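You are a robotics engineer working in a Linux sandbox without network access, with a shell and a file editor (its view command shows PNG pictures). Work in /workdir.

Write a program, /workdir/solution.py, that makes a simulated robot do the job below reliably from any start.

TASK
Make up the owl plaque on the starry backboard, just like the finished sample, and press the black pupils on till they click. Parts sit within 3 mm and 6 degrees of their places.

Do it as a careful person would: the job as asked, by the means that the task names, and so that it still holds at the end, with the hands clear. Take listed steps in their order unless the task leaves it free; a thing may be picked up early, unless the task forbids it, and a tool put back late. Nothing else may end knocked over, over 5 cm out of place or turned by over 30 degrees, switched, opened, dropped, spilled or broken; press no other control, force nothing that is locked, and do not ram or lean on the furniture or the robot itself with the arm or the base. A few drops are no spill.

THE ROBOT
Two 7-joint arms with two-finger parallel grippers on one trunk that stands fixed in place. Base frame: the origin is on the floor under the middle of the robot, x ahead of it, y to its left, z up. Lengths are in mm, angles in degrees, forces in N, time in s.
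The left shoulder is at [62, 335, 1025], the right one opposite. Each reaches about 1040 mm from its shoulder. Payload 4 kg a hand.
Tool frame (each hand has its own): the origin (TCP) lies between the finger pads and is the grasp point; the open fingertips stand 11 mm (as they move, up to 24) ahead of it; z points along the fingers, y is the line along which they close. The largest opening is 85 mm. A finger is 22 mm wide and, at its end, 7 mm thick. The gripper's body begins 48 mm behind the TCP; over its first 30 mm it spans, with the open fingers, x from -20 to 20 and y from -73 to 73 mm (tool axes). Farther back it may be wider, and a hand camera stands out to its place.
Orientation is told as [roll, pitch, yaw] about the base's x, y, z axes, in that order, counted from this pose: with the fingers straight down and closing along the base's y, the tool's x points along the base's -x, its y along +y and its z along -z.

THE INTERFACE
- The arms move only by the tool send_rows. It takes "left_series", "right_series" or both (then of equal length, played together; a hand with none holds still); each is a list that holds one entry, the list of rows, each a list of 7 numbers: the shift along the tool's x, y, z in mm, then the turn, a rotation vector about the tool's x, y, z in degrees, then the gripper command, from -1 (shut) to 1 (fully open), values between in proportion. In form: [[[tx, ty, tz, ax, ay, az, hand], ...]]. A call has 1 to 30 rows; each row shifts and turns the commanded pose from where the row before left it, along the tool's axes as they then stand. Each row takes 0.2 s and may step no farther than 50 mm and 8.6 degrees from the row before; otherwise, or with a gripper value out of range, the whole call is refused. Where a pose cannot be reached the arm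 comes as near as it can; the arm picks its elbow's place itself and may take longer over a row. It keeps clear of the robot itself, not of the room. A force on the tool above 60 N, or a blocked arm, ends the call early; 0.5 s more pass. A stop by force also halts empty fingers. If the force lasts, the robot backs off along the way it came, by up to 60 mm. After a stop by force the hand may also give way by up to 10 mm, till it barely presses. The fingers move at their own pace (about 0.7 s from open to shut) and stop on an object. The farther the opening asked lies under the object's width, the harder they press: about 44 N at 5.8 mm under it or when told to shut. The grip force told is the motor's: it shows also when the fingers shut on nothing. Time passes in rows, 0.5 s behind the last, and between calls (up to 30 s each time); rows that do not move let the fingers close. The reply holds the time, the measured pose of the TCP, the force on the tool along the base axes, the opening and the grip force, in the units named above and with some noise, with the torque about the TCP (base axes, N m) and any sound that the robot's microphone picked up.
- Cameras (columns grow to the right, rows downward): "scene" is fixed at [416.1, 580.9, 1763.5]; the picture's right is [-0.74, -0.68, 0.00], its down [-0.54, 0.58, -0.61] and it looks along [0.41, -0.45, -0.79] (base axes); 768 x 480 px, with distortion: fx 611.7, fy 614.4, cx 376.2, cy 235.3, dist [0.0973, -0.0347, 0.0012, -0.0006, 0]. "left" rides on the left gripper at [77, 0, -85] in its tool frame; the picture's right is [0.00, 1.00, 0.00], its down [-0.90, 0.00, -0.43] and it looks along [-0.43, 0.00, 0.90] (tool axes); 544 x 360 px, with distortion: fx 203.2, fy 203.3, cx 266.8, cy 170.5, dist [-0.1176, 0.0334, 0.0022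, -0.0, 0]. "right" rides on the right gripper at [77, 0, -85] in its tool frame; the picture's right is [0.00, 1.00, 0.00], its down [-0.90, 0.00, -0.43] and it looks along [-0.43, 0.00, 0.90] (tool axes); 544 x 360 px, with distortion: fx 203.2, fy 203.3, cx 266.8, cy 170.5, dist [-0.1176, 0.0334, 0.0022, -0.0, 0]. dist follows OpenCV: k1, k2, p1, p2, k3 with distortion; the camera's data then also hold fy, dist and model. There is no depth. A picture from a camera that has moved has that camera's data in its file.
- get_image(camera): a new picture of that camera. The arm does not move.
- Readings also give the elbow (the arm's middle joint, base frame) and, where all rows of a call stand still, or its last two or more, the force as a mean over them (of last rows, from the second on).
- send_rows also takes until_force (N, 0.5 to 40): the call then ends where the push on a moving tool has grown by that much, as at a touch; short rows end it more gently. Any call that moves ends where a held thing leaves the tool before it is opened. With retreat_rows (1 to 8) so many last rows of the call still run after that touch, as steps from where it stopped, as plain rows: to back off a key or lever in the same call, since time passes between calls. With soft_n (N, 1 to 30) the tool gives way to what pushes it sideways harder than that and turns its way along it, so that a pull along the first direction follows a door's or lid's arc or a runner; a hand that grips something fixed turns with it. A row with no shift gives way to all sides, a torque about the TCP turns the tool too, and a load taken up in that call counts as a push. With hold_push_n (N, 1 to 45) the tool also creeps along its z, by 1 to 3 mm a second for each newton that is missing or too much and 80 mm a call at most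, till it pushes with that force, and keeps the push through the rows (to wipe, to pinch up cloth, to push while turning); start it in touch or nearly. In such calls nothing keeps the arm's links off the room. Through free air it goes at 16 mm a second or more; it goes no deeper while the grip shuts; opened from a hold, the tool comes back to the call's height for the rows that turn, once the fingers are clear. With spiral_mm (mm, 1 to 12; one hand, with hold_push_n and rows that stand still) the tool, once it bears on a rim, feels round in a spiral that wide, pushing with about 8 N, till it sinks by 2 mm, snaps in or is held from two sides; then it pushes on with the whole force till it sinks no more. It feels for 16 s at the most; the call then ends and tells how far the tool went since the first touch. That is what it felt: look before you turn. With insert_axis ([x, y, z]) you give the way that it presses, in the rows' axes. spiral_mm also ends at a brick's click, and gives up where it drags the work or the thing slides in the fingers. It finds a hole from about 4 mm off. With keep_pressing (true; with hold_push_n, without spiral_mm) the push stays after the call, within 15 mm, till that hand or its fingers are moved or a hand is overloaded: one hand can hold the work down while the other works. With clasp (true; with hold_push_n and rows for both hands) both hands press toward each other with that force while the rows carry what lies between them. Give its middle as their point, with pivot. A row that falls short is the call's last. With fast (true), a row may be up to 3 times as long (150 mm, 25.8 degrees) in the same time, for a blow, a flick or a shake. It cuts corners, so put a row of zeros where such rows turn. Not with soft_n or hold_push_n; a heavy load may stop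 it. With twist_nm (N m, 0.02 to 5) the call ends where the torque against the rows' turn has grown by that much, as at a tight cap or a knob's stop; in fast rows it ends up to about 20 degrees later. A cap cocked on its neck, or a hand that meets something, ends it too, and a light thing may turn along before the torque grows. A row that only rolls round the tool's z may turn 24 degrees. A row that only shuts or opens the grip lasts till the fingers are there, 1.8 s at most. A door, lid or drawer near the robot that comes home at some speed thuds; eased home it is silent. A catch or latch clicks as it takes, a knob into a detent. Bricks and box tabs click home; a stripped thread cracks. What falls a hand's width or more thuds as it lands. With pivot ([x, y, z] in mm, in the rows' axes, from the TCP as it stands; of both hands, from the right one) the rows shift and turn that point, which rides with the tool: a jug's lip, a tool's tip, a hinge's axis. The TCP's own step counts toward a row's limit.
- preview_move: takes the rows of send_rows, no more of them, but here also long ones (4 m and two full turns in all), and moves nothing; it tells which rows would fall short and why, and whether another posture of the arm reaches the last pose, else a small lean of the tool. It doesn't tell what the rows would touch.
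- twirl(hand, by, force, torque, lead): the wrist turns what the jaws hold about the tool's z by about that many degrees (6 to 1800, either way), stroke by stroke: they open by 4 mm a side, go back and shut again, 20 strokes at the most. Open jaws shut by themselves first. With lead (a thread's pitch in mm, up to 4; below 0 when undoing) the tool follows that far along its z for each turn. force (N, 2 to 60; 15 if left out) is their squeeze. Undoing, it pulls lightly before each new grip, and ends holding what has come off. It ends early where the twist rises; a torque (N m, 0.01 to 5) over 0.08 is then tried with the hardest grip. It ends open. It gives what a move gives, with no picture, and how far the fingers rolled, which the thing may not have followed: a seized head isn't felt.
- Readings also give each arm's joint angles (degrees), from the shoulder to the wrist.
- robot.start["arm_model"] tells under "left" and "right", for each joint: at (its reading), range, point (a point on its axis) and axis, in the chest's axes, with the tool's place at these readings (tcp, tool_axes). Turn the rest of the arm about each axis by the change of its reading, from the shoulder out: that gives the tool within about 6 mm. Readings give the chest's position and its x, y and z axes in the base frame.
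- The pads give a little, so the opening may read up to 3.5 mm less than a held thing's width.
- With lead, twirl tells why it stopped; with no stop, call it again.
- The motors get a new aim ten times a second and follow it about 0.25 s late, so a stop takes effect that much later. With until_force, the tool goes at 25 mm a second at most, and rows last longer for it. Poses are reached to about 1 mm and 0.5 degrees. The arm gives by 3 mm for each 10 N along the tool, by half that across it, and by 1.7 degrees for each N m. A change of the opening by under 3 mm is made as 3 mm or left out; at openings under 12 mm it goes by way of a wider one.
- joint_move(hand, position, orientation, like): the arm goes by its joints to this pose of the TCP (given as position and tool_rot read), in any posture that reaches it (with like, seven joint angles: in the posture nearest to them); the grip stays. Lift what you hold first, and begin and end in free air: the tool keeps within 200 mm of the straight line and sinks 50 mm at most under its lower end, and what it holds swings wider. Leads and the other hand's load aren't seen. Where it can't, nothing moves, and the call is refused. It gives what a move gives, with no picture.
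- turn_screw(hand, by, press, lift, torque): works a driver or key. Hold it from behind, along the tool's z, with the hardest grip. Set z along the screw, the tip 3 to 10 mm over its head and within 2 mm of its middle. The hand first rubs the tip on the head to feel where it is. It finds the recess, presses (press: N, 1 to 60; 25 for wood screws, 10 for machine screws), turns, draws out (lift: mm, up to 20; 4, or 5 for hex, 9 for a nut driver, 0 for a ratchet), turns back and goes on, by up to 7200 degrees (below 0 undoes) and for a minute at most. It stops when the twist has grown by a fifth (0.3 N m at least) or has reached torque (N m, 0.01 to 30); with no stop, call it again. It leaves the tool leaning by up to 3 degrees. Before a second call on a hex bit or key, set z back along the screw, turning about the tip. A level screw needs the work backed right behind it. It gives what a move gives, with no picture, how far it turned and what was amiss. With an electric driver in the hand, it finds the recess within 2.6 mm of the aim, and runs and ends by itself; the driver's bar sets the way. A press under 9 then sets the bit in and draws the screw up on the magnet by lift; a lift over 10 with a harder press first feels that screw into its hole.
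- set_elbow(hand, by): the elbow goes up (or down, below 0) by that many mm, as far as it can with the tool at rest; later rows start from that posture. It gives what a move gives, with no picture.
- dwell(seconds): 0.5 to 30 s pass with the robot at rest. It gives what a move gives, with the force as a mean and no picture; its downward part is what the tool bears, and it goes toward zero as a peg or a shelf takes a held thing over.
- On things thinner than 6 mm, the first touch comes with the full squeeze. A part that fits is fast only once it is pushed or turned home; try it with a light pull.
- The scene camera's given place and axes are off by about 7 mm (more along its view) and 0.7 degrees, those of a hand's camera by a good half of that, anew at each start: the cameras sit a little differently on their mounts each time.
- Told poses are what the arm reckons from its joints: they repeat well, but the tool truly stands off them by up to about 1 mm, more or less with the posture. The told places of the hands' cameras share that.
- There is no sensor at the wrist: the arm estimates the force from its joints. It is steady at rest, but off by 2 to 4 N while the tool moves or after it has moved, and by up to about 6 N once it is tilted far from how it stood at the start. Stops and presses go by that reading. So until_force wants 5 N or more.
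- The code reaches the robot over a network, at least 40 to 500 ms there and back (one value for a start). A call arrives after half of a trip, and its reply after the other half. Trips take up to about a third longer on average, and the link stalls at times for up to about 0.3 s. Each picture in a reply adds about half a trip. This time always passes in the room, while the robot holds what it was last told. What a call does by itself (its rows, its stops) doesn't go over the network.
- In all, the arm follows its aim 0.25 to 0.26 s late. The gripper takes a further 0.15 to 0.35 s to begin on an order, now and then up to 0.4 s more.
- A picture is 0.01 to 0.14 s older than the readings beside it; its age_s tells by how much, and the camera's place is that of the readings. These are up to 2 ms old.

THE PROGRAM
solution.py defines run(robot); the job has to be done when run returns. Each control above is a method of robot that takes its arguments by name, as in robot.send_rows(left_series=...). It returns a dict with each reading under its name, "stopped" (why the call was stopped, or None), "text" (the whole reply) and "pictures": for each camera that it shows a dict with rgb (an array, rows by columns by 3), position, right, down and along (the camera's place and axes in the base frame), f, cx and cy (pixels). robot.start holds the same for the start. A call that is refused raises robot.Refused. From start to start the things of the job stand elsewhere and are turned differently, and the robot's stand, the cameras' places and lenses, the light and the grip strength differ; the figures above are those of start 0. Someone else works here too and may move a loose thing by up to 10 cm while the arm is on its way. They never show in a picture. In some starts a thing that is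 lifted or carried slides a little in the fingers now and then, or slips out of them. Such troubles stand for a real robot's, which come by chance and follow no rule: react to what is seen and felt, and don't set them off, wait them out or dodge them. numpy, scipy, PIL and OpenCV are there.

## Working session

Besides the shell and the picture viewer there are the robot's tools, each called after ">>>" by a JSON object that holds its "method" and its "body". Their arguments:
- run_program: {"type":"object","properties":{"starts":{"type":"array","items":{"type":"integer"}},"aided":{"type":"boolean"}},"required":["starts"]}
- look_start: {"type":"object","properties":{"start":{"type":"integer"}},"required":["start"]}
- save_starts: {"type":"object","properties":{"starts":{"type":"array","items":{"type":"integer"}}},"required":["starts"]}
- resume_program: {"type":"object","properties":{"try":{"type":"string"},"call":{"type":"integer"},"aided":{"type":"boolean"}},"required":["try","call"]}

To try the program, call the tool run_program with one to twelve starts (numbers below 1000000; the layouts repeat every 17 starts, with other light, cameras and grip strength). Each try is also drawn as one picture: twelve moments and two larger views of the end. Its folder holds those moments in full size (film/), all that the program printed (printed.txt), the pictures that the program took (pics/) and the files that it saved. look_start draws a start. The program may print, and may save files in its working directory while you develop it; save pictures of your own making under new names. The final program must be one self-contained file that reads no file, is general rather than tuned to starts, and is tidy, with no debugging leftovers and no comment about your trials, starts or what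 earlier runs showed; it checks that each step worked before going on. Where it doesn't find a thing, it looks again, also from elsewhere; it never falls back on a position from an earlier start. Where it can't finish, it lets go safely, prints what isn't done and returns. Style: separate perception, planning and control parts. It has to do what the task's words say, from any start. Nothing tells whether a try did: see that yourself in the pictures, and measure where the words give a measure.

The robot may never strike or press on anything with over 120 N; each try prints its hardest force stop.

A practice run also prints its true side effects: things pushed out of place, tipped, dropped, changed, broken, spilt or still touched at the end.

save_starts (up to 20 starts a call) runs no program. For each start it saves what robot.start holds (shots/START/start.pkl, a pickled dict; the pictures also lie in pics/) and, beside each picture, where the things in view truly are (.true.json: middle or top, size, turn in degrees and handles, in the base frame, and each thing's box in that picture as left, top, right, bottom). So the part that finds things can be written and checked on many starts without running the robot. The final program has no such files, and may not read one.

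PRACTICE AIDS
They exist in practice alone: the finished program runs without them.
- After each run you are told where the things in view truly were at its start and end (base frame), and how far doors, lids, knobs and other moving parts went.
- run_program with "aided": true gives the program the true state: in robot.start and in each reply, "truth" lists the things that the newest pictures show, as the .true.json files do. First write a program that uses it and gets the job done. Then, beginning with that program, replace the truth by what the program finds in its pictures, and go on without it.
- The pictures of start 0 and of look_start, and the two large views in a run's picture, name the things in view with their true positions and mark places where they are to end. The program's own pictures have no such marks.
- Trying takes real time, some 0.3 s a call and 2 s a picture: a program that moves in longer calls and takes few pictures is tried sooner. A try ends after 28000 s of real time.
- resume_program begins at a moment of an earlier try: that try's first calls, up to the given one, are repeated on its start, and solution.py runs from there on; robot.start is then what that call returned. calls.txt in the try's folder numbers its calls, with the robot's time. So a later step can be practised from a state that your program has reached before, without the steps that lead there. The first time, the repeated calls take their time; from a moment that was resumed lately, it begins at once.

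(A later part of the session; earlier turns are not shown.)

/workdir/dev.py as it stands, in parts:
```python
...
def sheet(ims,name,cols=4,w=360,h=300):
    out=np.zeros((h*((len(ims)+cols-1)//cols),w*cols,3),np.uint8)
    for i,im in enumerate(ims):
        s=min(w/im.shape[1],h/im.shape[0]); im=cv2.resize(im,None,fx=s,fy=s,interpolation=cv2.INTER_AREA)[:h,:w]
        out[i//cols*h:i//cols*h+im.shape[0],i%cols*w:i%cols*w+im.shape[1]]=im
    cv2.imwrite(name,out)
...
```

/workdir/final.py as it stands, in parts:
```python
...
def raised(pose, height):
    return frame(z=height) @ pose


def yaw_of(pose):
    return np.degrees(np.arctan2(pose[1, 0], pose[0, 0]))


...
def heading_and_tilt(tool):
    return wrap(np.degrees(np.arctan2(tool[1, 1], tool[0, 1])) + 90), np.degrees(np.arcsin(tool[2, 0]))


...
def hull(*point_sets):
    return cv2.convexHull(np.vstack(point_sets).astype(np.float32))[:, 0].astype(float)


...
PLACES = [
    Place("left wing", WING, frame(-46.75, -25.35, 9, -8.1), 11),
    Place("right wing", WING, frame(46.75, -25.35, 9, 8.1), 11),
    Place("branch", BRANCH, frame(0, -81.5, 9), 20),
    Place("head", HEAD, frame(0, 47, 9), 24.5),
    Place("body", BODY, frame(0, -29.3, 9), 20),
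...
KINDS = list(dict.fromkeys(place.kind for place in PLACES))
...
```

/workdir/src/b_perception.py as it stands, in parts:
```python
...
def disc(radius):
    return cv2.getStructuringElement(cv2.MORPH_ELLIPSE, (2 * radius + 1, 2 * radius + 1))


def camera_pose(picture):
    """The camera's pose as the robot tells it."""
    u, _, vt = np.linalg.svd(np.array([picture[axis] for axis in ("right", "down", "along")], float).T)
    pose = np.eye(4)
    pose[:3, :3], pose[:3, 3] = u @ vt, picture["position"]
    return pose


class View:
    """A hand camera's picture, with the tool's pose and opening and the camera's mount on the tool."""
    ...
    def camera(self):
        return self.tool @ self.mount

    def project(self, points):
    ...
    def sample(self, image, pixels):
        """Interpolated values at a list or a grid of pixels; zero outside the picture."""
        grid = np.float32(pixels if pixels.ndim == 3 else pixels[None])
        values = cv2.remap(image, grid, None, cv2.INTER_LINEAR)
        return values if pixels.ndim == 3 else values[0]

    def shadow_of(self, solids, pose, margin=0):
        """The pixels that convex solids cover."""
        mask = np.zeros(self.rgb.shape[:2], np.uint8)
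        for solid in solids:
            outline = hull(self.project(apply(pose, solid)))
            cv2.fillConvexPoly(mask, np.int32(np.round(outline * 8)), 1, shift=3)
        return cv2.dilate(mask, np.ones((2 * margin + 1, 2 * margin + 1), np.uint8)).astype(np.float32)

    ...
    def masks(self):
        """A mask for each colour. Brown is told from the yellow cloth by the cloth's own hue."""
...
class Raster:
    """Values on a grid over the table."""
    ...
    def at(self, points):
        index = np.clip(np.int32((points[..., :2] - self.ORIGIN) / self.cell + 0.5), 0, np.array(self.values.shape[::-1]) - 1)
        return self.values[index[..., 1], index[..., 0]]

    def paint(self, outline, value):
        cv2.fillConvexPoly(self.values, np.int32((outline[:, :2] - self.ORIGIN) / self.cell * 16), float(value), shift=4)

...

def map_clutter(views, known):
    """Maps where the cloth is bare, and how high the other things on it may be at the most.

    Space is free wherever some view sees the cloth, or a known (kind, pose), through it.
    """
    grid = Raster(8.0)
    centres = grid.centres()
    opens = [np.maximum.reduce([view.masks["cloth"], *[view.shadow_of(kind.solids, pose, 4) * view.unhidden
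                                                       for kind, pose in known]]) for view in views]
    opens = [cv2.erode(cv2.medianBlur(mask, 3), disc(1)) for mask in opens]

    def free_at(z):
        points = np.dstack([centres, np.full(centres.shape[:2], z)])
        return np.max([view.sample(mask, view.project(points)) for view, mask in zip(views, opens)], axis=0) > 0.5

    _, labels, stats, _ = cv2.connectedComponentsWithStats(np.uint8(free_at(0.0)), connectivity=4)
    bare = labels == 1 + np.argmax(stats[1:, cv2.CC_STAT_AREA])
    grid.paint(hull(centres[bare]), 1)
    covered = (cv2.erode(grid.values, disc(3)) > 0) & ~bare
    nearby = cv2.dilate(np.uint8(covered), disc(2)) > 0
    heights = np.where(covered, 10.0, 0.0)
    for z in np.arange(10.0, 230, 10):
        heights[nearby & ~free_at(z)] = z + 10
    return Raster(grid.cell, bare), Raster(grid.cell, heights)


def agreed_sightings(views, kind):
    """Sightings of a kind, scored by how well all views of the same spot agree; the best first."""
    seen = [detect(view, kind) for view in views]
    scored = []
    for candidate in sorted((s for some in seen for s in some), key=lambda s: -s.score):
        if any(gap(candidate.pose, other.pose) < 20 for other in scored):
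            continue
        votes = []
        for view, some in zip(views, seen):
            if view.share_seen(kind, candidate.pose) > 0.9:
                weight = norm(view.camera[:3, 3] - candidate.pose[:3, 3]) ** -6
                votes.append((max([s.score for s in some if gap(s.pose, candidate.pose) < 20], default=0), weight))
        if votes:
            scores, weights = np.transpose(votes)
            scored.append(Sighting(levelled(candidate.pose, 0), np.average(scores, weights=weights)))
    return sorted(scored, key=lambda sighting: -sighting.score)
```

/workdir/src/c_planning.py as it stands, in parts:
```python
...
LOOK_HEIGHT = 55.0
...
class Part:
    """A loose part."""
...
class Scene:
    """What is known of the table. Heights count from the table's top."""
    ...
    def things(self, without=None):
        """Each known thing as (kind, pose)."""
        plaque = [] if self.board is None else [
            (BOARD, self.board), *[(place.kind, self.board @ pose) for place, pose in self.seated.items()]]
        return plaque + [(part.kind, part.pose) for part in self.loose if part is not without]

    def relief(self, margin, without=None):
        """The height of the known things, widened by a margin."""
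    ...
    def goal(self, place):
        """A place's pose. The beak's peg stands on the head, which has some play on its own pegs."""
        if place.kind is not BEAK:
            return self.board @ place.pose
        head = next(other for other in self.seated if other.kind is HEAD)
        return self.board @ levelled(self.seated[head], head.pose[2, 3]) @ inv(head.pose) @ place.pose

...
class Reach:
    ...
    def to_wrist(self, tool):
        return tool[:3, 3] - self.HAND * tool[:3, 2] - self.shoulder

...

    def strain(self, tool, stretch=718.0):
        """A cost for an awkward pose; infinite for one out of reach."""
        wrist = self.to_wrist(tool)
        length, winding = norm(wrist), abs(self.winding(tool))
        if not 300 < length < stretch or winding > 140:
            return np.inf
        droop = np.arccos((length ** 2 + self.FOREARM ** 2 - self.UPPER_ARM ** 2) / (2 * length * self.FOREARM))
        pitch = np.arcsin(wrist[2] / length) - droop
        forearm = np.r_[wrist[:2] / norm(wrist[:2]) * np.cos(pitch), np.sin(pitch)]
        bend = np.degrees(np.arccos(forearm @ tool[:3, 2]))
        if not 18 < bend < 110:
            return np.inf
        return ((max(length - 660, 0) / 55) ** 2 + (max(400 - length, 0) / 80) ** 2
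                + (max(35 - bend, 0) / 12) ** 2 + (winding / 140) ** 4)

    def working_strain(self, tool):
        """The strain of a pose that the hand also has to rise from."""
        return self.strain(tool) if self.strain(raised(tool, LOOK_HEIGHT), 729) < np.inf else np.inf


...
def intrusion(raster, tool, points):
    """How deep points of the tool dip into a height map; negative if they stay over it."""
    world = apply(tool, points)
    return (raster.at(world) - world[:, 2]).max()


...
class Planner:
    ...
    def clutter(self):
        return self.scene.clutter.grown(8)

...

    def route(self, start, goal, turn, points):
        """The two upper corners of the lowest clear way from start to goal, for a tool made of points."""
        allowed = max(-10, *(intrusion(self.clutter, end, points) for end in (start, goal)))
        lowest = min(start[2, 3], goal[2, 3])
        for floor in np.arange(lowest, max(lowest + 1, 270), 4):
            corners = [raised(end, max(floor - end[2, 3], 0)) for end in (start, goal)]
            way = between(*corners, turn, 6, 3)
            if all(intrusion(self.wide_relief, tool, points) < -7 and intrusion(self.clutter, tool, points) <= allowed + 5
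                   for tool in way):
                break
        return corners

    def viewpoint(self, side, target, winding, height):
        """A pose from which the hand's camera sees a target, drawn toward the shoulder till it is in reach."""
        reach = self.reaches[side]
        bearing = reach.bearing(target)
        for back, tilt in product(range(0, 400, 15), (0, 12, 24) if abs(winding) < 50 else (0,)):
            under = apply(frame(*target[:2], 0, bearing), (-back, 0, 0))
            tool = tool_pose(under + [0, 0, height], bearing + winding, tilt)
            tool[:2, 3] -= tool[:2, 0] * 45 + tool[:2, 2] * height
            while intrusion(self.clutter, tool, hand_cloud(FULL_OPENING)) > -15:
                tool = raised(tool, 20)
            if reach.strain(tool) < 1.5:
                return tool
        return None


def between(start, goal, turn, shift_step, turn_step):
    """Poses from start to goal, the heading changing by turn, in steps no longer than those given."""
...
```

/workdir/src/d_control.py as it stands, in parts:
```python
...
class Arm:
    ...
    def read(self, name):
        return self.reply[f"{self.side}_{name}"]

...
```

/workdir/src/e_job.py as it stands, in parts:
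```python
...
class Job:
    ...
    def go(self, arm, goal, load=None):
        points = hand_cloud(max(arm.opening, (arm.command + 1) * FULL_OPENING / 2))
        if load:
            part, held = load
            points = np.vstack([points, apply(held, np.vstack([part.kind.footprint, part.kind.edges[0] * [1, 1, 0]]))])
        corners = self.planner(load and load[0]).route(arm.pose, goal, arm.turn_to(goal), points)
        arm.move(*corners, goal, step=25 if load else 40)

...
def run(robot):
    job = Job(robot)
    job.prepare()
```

>>> {"method": "run_program", "body": {"starts": [0,6], "aided": true}}

```text
start 0: the program ran to its end; ended at 91 s after 44 calls; force stops 0; side effects: none; picture: runs/008_start0/film.png
truly, at the start (base frame, mm): starry backboard middle [755.0, -91.0, 777.0], turned -89.0 degrees; wooden branch middle [750.0, 210.0, 764.0], turned 169.0 degrees; wooden owl body middle [795.0, 51.0, 764.0], turned -165.0 degrees; wooden owl head middle [749.0, -255.0, 770.0], turned -164.0 degrees; wooden owl wing middle [705.0, 49.0, 764.0], turned 17.0 degrees; wooden owl wing middle [642.0, -259.0, 764.0], turned 46.0 degrees; wooden owl feet middle [755.0, -364.0, 764.0], turned 110.0 degrees; wooden heart middle [685.0, 133.0, 764.0], turned 151.0 degrees; wooden owl beak middle [623.0, -332.0, 764.0], turned 172.0 degrees; wooden eye disc middle [747.0, 332.0, 764.0], turned -26.0 degrees; wooden eye disc middle [703.0, -449.0, 764.0], turned 162.0 degrees; pupil button middle [763.0, 270.0, 766.0], turned 98.0 degrees; pupil button middle [632.0, -379.0, 766.0], turned 88.0 degrees
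truly, at the end (base frame, mm): starry backboard middle [755.0, -91.0, 777.0], turned -89.0 degrees; wooden branch middle [750.0, 210.0, 764.0], turned 169.0 degrees; wooden owl body middle [795.0, 51.0, 764.0], turned -165.0 degrees; wooden owl head middle [749.0, -255.0, 770.0], turned -164.0 degrees; wooden owl wing middle [705.0, 49.0, 764.0], turned 17.0 degrees; wooden owl wing middle [642.0, -259.0, 764.0], turned 46.0 degrees; wooden owl feet middle [755.0, -364.0, 764.0], turned 110.0 degrees; wooden heart middle [685.0, 133.0, 764.0], turned 151.0 degrees; wooden owl beak middle [623.0, -332.0, 764.0], turned 172.0 degrees; wooden eye disc middle [747.0, 332.0, 764.0], turned -26.0 degrees; wooden eye disc middle [703.0, -449.0, 764.0], turned 162.0 degrees; pupil button middle [763.0, 270.0, 766.0], turned 98.0 degrees; pupil button middle [632.0, -379.0, 766.0], turned 88.0 degrees; blue gift card middle [955.0, -155.0, 760.0], turned -99.0 degrees; cream gift card middle [935.0, -10.0, 760.0], turned -76.0 degrees; weighing bowl middle [935.0, -320.0, 783.0], turned -90.0 degrees
cal [-0.57, -1.41, -5.45, -0.3, -0.14, -0.06] [755.0, -90.1, 0.0, -89.2] misfit 0.18 [33, 36, 34, 38] [760.0, np.float64(759.6)]
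Traceback (most recent call last):
  File "solution.py", line 1277, in run
    try: _run(robot)
         ~~~~^^^^^^^
  File "solution.py", line 1242, in run
    job.prepare()
    ~~~~~~~~~~~^^
  File "solution.py", line 1183, in prepare
    self.calibrate(arm)
    ~~~~~~~~~~~~~~^^^^^
  File "solution.py", line 1217, in calibrate
    self.feel_table(arm)
    ~~~~~~~~~~~~~~~^^^^^
  File "solution.py", line 1202, in feel_table
    self.travel(arm, tool)
    ~~~~~~~~~~~^^^^^^^^^^^
  File "solution.py", line 1138, in travel
    self.rest(other)
    ~~~~~~~~~^^^^^^^
  File "solution.py", line 1152, in rest
    self.go(arm, tool_pose(np.multiply(REST, (1, outward, 1)), 0))
    ~~~~~~~^^^^^^^^^^^^^^^^^^^^^^^^^^^^^^^^^^^^^^^^^^^^^^^^^^^^^^^
  File "solution.py", line 1148, in go
    arm.move(*corners, goal, step=25 if load else 40)
    ~~~~~~~~^^^^^^^^^^^^^^^^^^^^^^^^^^^^^^^^^^^^^^^^^
  File "solution.py", line 1076, in move
    raise Setback(f"the {self.side} arm fell short of its goal")
<run_path>.Setback: the right arm fell short of its goal
 run
    job.prepare()
    ~~~~~~~~~~~^^
  File "solution.py", line 1183, in prepare
    self.calibrate(arm)
    ~~~~~~~~~~~~~~^^^^^
  File "solution.py", line 1217, in calibrate
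    self.feel_table(arm)
    ~~~~~~~~~~~~~~~^^^^^
  File "solution.py", line 1202, in feel_table
    self.travel(arm, tool)
    ~~~~~~~~~~~^^^^^^^^^^^
  File "solution.py", line 1138, in travel
    self.rest(other)
    ~~~~~~~~~^^^^^^^
  File "solution.py", line 1152, in rest
    self.go(arm, tool_pose(np.multiply(REST, (1, outward, 1)), 0))
    ~~~~~~~^^^^^^^^^^^^^^^^^^^^^^^^^^^^^^^^^^^^^^^^^^^^^^^^^^^^^^^
  File "solution.py", line 1148, in go
    arm.move(*corners, goal, step=25 if load else 40)
    ~~~~~~~~^^^^^^^^^^^^^^^^^^^^^^^^^^^^^^^^^^^^^^^^^
  File "solution.py", line 1076, in move
    raise Setback(f"the {self.side} arm fell short of its goal")
<run_path>.Setback: the right arm fell short of its goal

cpu 3 s, sim 91 s, 17 pictures

start 6: the program ran to its end; ended at 117 s after 58 calls; force stops 0; side effects: none; picture: runs/008_start6/film.png
truly, at the start (base frame, mm): starry backboard middle [658.0, -71.0, 777.0], turned -88.0 degrees; wooden branch middle [544.0, 224.0, 764.0], turned 99.0 degrees; wooden owl body middle [710.0, 237.0, 764.0], turned -171.0 degrees; wooden owl head middle [714.0, -228.0, 770.0], turned -93.0 degrees; wooden owl wing middle [630.0, 80.0, 764.0], turned 86.0 degrees; wooden owl wing middle [619.0, -249.0, 764.0], turned 116.0 degrees; wooden owl feet middle [635.0, -504.0, 764.0], turned -170.0 degrees; wooden heart middle [512.0, -115.0, 764.0], turned -75.0 degrees; wooden owl beak middle [549.0, -341.0, 764.0], turned 54.0 degrees; wooden eye disc middle [503.0, 67.0, 764.0], turned 84.0 degrees; wooden eye disc middle [676.0, -353.0, 764.0], turned -153.0 degrees; pupil button middle [611.0, 306.0, 766.0], turned -162.0 degrees; pupil button middle [749.0, -357.0, 766.0], turned -112.0 degrees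; finished owl sample middle [802.0, -508.0, 856.0], turned -105.0 degrees; weighing bowl middle [835.0, -320.0, 783.0], turned -90.0 degrees; bag of carded green buttons middle [842.0, 135.0, 765.0], turned -76.0 degrees
truly, at the end (base frame, mm): starry backboard middle [658.0, -71.0, 777.0], turned -88.0 degrees; wooden branch middle [544.0, 224.0, 764.0], turned 99.0 degrees; wooden owl body middle [710.0, 237.0, 764.0], turned -171.0 degrees; wooden owl head middle [714.0, -228.0, 770.0], turned -93.0 degrees; wooden owl wing middle [630.0, 80.0, 764.0], turned 86.0 degrees; wooden owl wing middle [619.0, -249.0, 764.0], turned 116.0 degrees; wooden owl feet middle [635.0, -504.0, 764.0], turned -170.0 degrees; wooden heart middle [512.0, -115.0, 764.0], turned -75.0 degrees; wooden owl beak middle [549.0, -341.0, 764.0], turned 54.0 degrees; wooden eye disc middle [503.0, 67.0, 764.0], turned 84.0 degrees; wooden eye disc middle [676.0, -353.0, 764.0], turned -153.0 degrees; pupil button middle [611.0, 306.0, 766.0], turned -162.0 degrees; pupil button middle [749.0, -357.0, 766.0], turned -112.0 degrees; cream gift card middle [835.0, -10.0, 760.0], turned -76.0 degrees; blue gift card middle [855.0, -155.0, 760.0], turned -99.0 degrees; bag of carded green buttons middle [842.0, 135.0, 765.0], turned -76.0 degrees
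cal [0.34, 2.93, -8.83, -0.15, -0.06, -0.03] [658.1, -70.9, 0.0, -87.8] misfit 0.14 [33, 35, 33, 37] [760.0, np.float64(759.8)]
cal [0.16, -2.48, 12.0, -0.08, -0.03, 0.04] [658.4, -72.0, 0.0, -87.8] misfit 0.15 [30, 34, 29, 31] [np.float64(760.1), np.float64(759.8)]
cpu 17 s, sim 117 s, 22 pictures
```

```bash
cd /workdir; wc -l src/*; cat >> dev.py <<'E'
def load(run):
    return pickle.load(open(glob.glob(f'/workdir/runs/{run}*/rec.pkl')[0],'rb'))
def fmt(T): return np.round([*T[:3,3],yaw_of(T)],1).tolist()
def ft(T): return np.round([*T[:3,3],*heading_and_tilt(T)],1).tolist()
def mkview(r,final=None):
    _,side,(p,w),m=r; told,mount,table=(m['told_mount'],m['mount'],m['table']) if final is None else final[side]
    return View(p,raised(camera_pose(p)@inv(told),-table),mount,w)
def mkscene(snap,end):
    s=Scene(); s.board=snap['board']; K={k.name:k for k in KINDS}; P={p.name:p for p in PLACES}
    s.loose=[Part(K[n],T) for n,T in snap['loose']]; s.seated={P[n]:T for n,T in snap['seated']}; s.bare=Raster(8.,end[2]); s.clutter=Raster(8.,end[3]); return s
def trace(R,a=0,b=None):
    for i,r in list(enumerate(R))[a:b]:
        if r[0]=='move':
            h=r[1]; p=r[5]; print(i,h[0],p['t'],ft(r[2]),'err',np.round(r[3][:3,3]-r[2][:3,3],1).tolist(),'F',p[h+'_wrist_force'],'w',p[h+'_grip_width'],'q',[round(q) for q in p[h+'_joint angles']],r[4] or '',(p['stopped'] or '')[:70],{k:v for k,v in p.items() if 'sound' in k or 'heard' in k} or '')
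        elif r[0]=='shot': print(i,'shot',r[3]['by'])
        elif r[0]=='note': print(i,r[1])
def mapim(s):
    c=s.clutter.values; im=cv2.applyColorMap(np.uint8(np.clip(c*1.1,0,255)),cv2.COLORMAP_JET); im[(c==0)]=(60,60,60); im[(s.bare.values>0)&(c==0)]=(150,220,220)
    im=cv2.resize(im,None,fx=8,fy=8,interpolation=cv2.INTER_NEAREST); r=s.relief(0).values; im[:r.shape[0],:r.shape[1]][r>0]=(255,255,255)
    return np.ascontiguousarray(im.transpose(1,0,2)[::-1,::-1])
E
python3 - <<'E'
from dev import *
R=load('008_start0'); trace(R,-16); print([r for r in R if r[0]=='move'][-1][5]['text'][:600])
R=load('008_start6'); s=mkscene(R[-1][1],R[-1]); print([(p.kind.name,fmt(p.pose)) for p in s.loose])
R0=load('008_start0'); sheet([mapim(s),mapim(mkscene(R0[-1][1],R0[-1]))],'v/a.png',2,760,420)
E
```

```text
  295 src/a_models.py
  404 src/b_perception.py
  303 src/c_planning.py
  108 src/d_control.py
  132 src/e_job.py
 1242 total
30 shot ['look', 'feel_table', 'calibrate']
31 r 64.3 [633.7, 31.8, 70.5, 32.4, -0.1] err [0.0, 0.0, 0.2] F [2.7, 1.2, 0.4] w 0.0 q [21, 68, -42, 41, 38, 81, -14]   
32 r 66.1 [633.7, 31.8, 48.7, 32.4, -0.1] err [-0.2, 0.7, -0.3] F [2.7, 1.1, 1.9] w 0.0 q [21, 69, -41, 42, 38, 78, -15] {'until_force': 6.0}  
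33 r 70.0 [633.5, 32.5, -1.6, 32.4, -0.1] err [0.6, -0.8, 25.4] F [1.5, 0.6, 3.0] w 0.0 q [20, 71, -40, 43, 39, 76, -15] {'until_force': 5} stopped in row 16 (right hand): the force on the tool changed by as mu 
34 r 71.8 [634.1, 31.7, 84.2, 32.4, -0.1] err [-0.6, 1.0, -0.2] F [0.6, 0.3, 1.0] w 0.0 q [21, 67, -40, 39, 37, 82, -14]   
35 r 75.6 [713.1, -106.2, 130.0, 19.1, 0.0] err [-0.1, -0.7, 0.8] F [2.1, -0.1, -0.6] w 84.8 q [12, 66, -37, 29, 34, 90, -9]   
36 shot ['look', 'calibrate', 'prepare']
37 r 80.0 [702.9, -62.7, 110.0, -60.9, 0.0] err [0.2, -0.1, -1.1] F [2.1, 0.1, 0.7] w 84.8 q [17, 68, -28, 28, 26, 88, -90]   
38 shot ['look', 'calibrate', 'prepare']
39 r 84.5 [710.4, -103.3, 70.0, 19.4, 0.0] err [-0.5, 0.2, 1.5] F [3.5, 1.9, 1.2] w 84.8 q [10, 69, -38, 36, 36, 82, -12]   
40 shot ['look', 'calibrate', 'prepare']
41 r 89.1 [731.4, -146.1, 110.0, 99.2, 0.0] err [0.1, -0.1, -0.8] F [1.8, -2.3, 1.7] w 84.8 q [7, 70, -46, 27, 42, 90, 73]   
42 shot ['look', 'calibrate', 'prepare']
43 cal [-0.57, -1.41, -5.45, -0.3, -0.14, -0.06] [755.0, -90.1, 0.0, -89.2] misfit 0.18 [33, 36, 34, 38] [760.0, np.float64(759.6)]
44 r 91.2 [380.0, -480.0, 290.0, 0.0, 0.0] err [350.4, 333.7, -92.9] F [2.7, 0.2, 0.6] w 84.8 q [15, 71, -43, 1, 42, 108, 83]   
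t: 91.2
left_position: [380.2, 479.5, 1049.8]
left_tool_rot: [0.1, -0.2, -180.0]
left_wrist_force: [0.5, -0.6, 0.6]
left_torque: [0.16, 0.3, 0.05]
left_grip_width: 85.2
left_grip_force: 0.1
left_joint angles: [-18.2, 6.8, 8.0, 98.6, -0.9, 74.9, 26.4]
left_elbow: [106.8, 350.8, 1442.0]
right_position: [730.4, -146.3, 956.7]
right_tool_rot: [0.1, 0.0, -80.9]
right_wrist_force: [2.7, 0.2, 0.6]
right_torque: [0.01, 0.17, 0.09]
right_grip_width: 84.8
right_grip_force: 0.1
right_joint angles: [15.1, 71.1, -42.8, 1.1, 42.5, 107.9, 83.2]
right_elbow: [444.9, -233.1, 1165.0]
right hand out of reach, ap
[('branch', [544.2, 222.8, 0.0, 99.7]), ('head', [713.2, -227.7, 0.0, -93.2]), ('body', [709.6, 237.0, 0.0, 9.2]), ('wing', [616.4, -251.2, 0.0, 116.9]), ('wing', [626.7, 80.8, 0.0, 86.0]), ('feet', [635.8, -504.3, 0.0, 9.9]), ('heart', [511.3, -114.5, 0.0, -76.1]), ('eye disc', [676.9, -352.3, 0.0, -0.0]), ('eye disc', [503.1, 66.8, 0.0, 0.1]), ('beak', [546.7, -338.8, 0.0, 53.6]), ('pupil', [749.9, -356.2, 0.0, -5.1]), ('pupil', [610.5, 306.9, 0.0, 0.1])]
```

View /workdir/v/a.png

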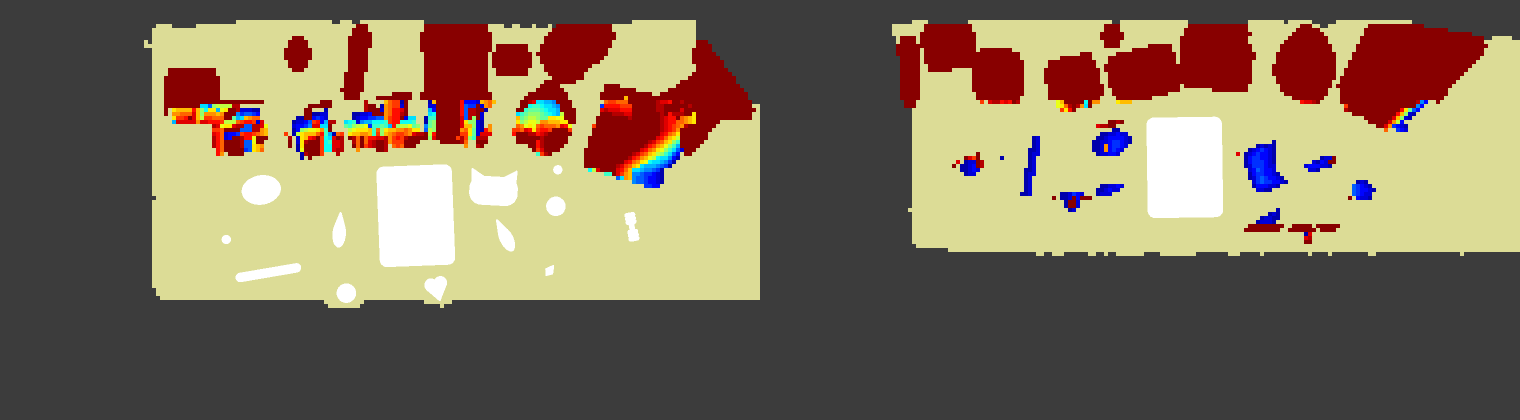

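```bash
cd /workdir; python3 - <<'E'
s=open('src/b_perception.py').read()
a=s.index("def map_clutter"); b=s.index("def agreed_sightings")
s=s[:a]+'''def map_clutter(views, known):
    """Maps where the cloth is bare, and how high the other things on it stand.

    Space is free where some view sees the cloth, or a known (kind, pose), through it. Other space
    counts as filled if, in at least two views, it hides cloth that is known to be bare.
    """
    grid = Raster(8.0)
    centres = grid.centres()
    clear = [np.maximum.reduce([view.masks["cloth"], *[view.shadow_of(kind.solids, pose, 4) * view.unhidden
                                                       for kind, pose in known]]) for view in views]
    clear = [cv2.medianBlur(mask, 3) for mask in clear]

    def level(z):
        return np.dstack([centres, np.full(centres.shape[:2], z)])

    def free(points):
        return np.max([view.sample(mask, view.project(points)) for view, mask in zip(views, clear)], axis=0) > 0.9

    _, labels, stats, _ = cv2.connectedComponentsWithStats(np.uint8(free(level(0))), connectivity=4)
    bare = labels == 1 + np.argmax(stats[1:, cv2.CC_STAT_AREA])
    surely_bare = Raster(grid.cell, cv2.erode(np.uint8(bare), disc(2), borderValue=0))

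    def witnesses(points):
        count = np.zeros(centres.shape[:2])
        for view in views:
            eye = view.camera[:3, 3]
            behind = eye + (points - eye) * eye[2] / (eye[2] - points[..., 2:])
            count += surely_bare.at(behind) * (view.sample(view.unhidden, view.project(points)) > 0.9)
        return count

    grid.paint(hull(centres[bare]), 1)
    covered = (cv2.erode(grid.values, disc(3)) > 0) & ~bare
    heights = np.where(covered, 10.0, 0.0)
    rooted = covered
    for z in np.arange(10.0, 230, 10):
        rooted = (cv2.dilate(np.uint8(rooted), disc(1)) > 0) & ~free(level(z))
        heights[rooted & (witnesses(level(z)) >= 2)] = z + 10
    return Raster(grid.cell, bare), Raster(grid.cell, heights)


'''+s[b:]
open('src/b_perception.py','w').write(s)
s=open('src/c_planning.py').read()
a=s.index("    def route("); b=s.index("    def viewpoint")
s=s[:a]+'''    def route(self, side, start, goal, turn, points):
        """The two upper corners of the lowest clear way from start to goal, for a tool made of points."""
        allowed = max(-5, *(intrusion(self.clutter, end, points) + 5 for end in (start, goal)))
        lowest = min(start[2, 3], goal[2, 3])
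        ways = []
        for floor in np.arange(lowest, max(lowest + 1, 270), 4):
            corners = [raised(end, np.clip(floor - end[2, 3], 0, self.reaches[side].headroom(end)))
                       for end in (start, goal)]
            worst = max(max(intrusion(self.wide_relief, tool, points) + 7,
                            (intrusion(self.clutter, tool, points) - allowed) / 10)
                        for tool in between(*corners, turn, 6, 3))
            if worst <= 0:
                return corners
            ways.append((worst, corners))
        return min(ways, key=lambda way: way[0])[1]

'''+s[b:]
s=s.replace('''    def working_strain(self, tool):
        """The strain of a pose that the hand also has to rise from."""
        return self.strain(tool) if self.strain(raised(tool, LOOK_HEIGHT), 729) < np.inf else np.inf
''','''    def headroom(self, tool):
        """How far the tool can rise straight up."""
        wrist = self.to_wrist(tool)
        return max(np.sqrt(max(729 ** 2 - wrist[:2] @ wrist[:2], 0)) - wrist[2], 0)

    def working_strain(self, tool):
        """The strain of a pose that the hand also has to rise from."""
        return self.strain(tool) if self.headroom(tool) > LOOK_HEIGHT else np.inf
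''').replace("def strain(self, tool, stretch=718.0):","def strain(self, tool):").replace("300 < length < stretch","300 < length < 718")
open('src/c_planning.py','w').write(s)
s=open('src/e_job.py').read()
s=s.replace(".route(arm.pose,",".route(arm.side, arm.pose,")
open('src/e_job.py','w').write(s)
E
python3 - <<'E'
from dev import *
ims=[]
for run in('008_start6','008_start0'):
    R=load(run); s=mkscene(R[-1][1],R[-1]); vs=[mkview(r,R[-1][4]) for r in R if r[0]=='shot' and 'survey' in r[3]['by']]
    t0=time.time(); s.bare,s.clutter=map_clutter(vs,s.things()); print(time.time()-t0); ims.append(mapim(s))
    if run[-1]=='6': pics=[vs[i].rgb[...,::-1] for i in(2,8,9,10)]
sheet(ims+pics,'v/a.png',2,760,400)
E
```

```text
0.9424183368682861
0.7684910297393799
```

View /workdir/v/a.png

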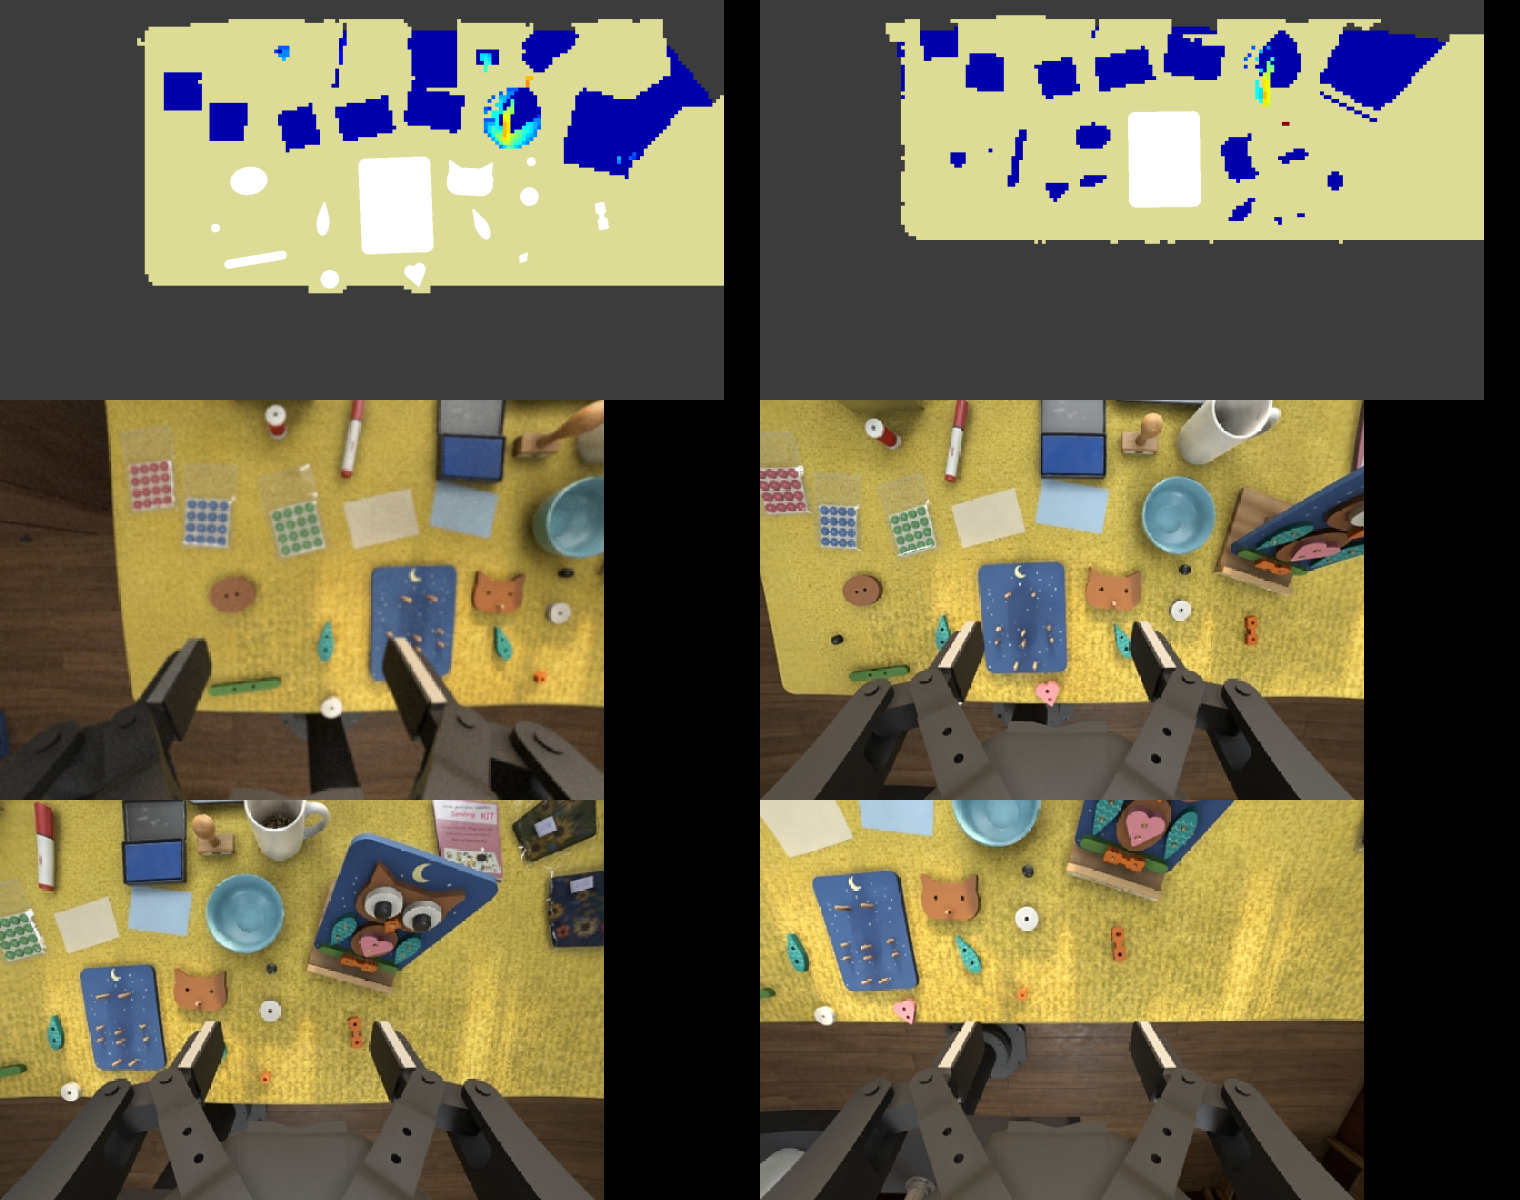

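```bash
cd /workdir; python3 - <<'E'
s=open('src/b_perception.py').read()
a=s.index("def map_clutter"); b=s.index("def agreed_sightings")
s=s[:a]+'''def map_clutter(views, known):
    """Maps where the cloth is bare, and how high the other things on it may stand at the most.

    Space is free where some view sees the cloth, or a known (kind, pose), through it. What is left
    counts as filled if it is in view and grows out of a covered patch of the table.
    """
    grid = Raster(8.0)
    centres = grid.centres()
    clear = [np.maximum.reduce([view.masks["cloth"], *[view.shadow_of(kind.solids, pose, 4) * view.unhidden
                                                       for kind, pose in known]]) for view in views]
    clear = [cv2.medianBlur(mask, 3) for mask in clear]

    def witnesses(masks, z):
        points = np.dstack([centres, np.full(centres.shape[:2], z)])
        return sum(view.sample(mask, view.project(points)) > 0.9 for view, mask in zip(views, masks))

    _, labels, stats, _ = cv2.connectedComponentsWithStats(np.uint8(witnesses(clear, 0) > 0), connectivity=4)
    bare = labels == 1 + np.argmax(stats[1:, cv2.CC_STAT_AREA])
    grid.paint(hull(centres[bare]), 1)
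    filled = covered = (cv2.erode(grid.values, disc(3)) > 0) & ~bare
    overhang = cv2.dilate(np.uint8(covered), disc(2)) > 0
    heights = np.where(covered, 10.0, 0.0)
    for z in np.arange(10.0, 210, 10):
        filled = (cv2.dilate(np.uint8(filled), disc(1)) > 0) & overhang & (witnesses(clear, z) == 0)
        heights[filled & (witnesses([view.unhidden for view in views], z) >= 2)] = z + 10
    return Raster(grid.cell, bare), Raster(grid.cell, heights)


'''+s[b:]
open('src/b_perception.py','w').write(s)
E
cat > t5.py <<'E'
from dev import *
import sys
ims=[]
for run in sys.argv[1:]:
    R=load(run); s=mkscene(R[-1][1],R[-1]); vs=[mkview(r,R[-1][4]) for r in R if r[0]=='shot' and 'survey' in r[3]['by']]
    t0=time.time(); s.bare,s.clutter=map_clutter(vs,s.things()); print(time.time()-t0); ims.append(mapim(s))
sheet(ims,'v/a.png',2,760,400)
E
python3 t5.py 008_start6 008_start0
```

```text
0.6986534595489502
0.5487031936645508
```

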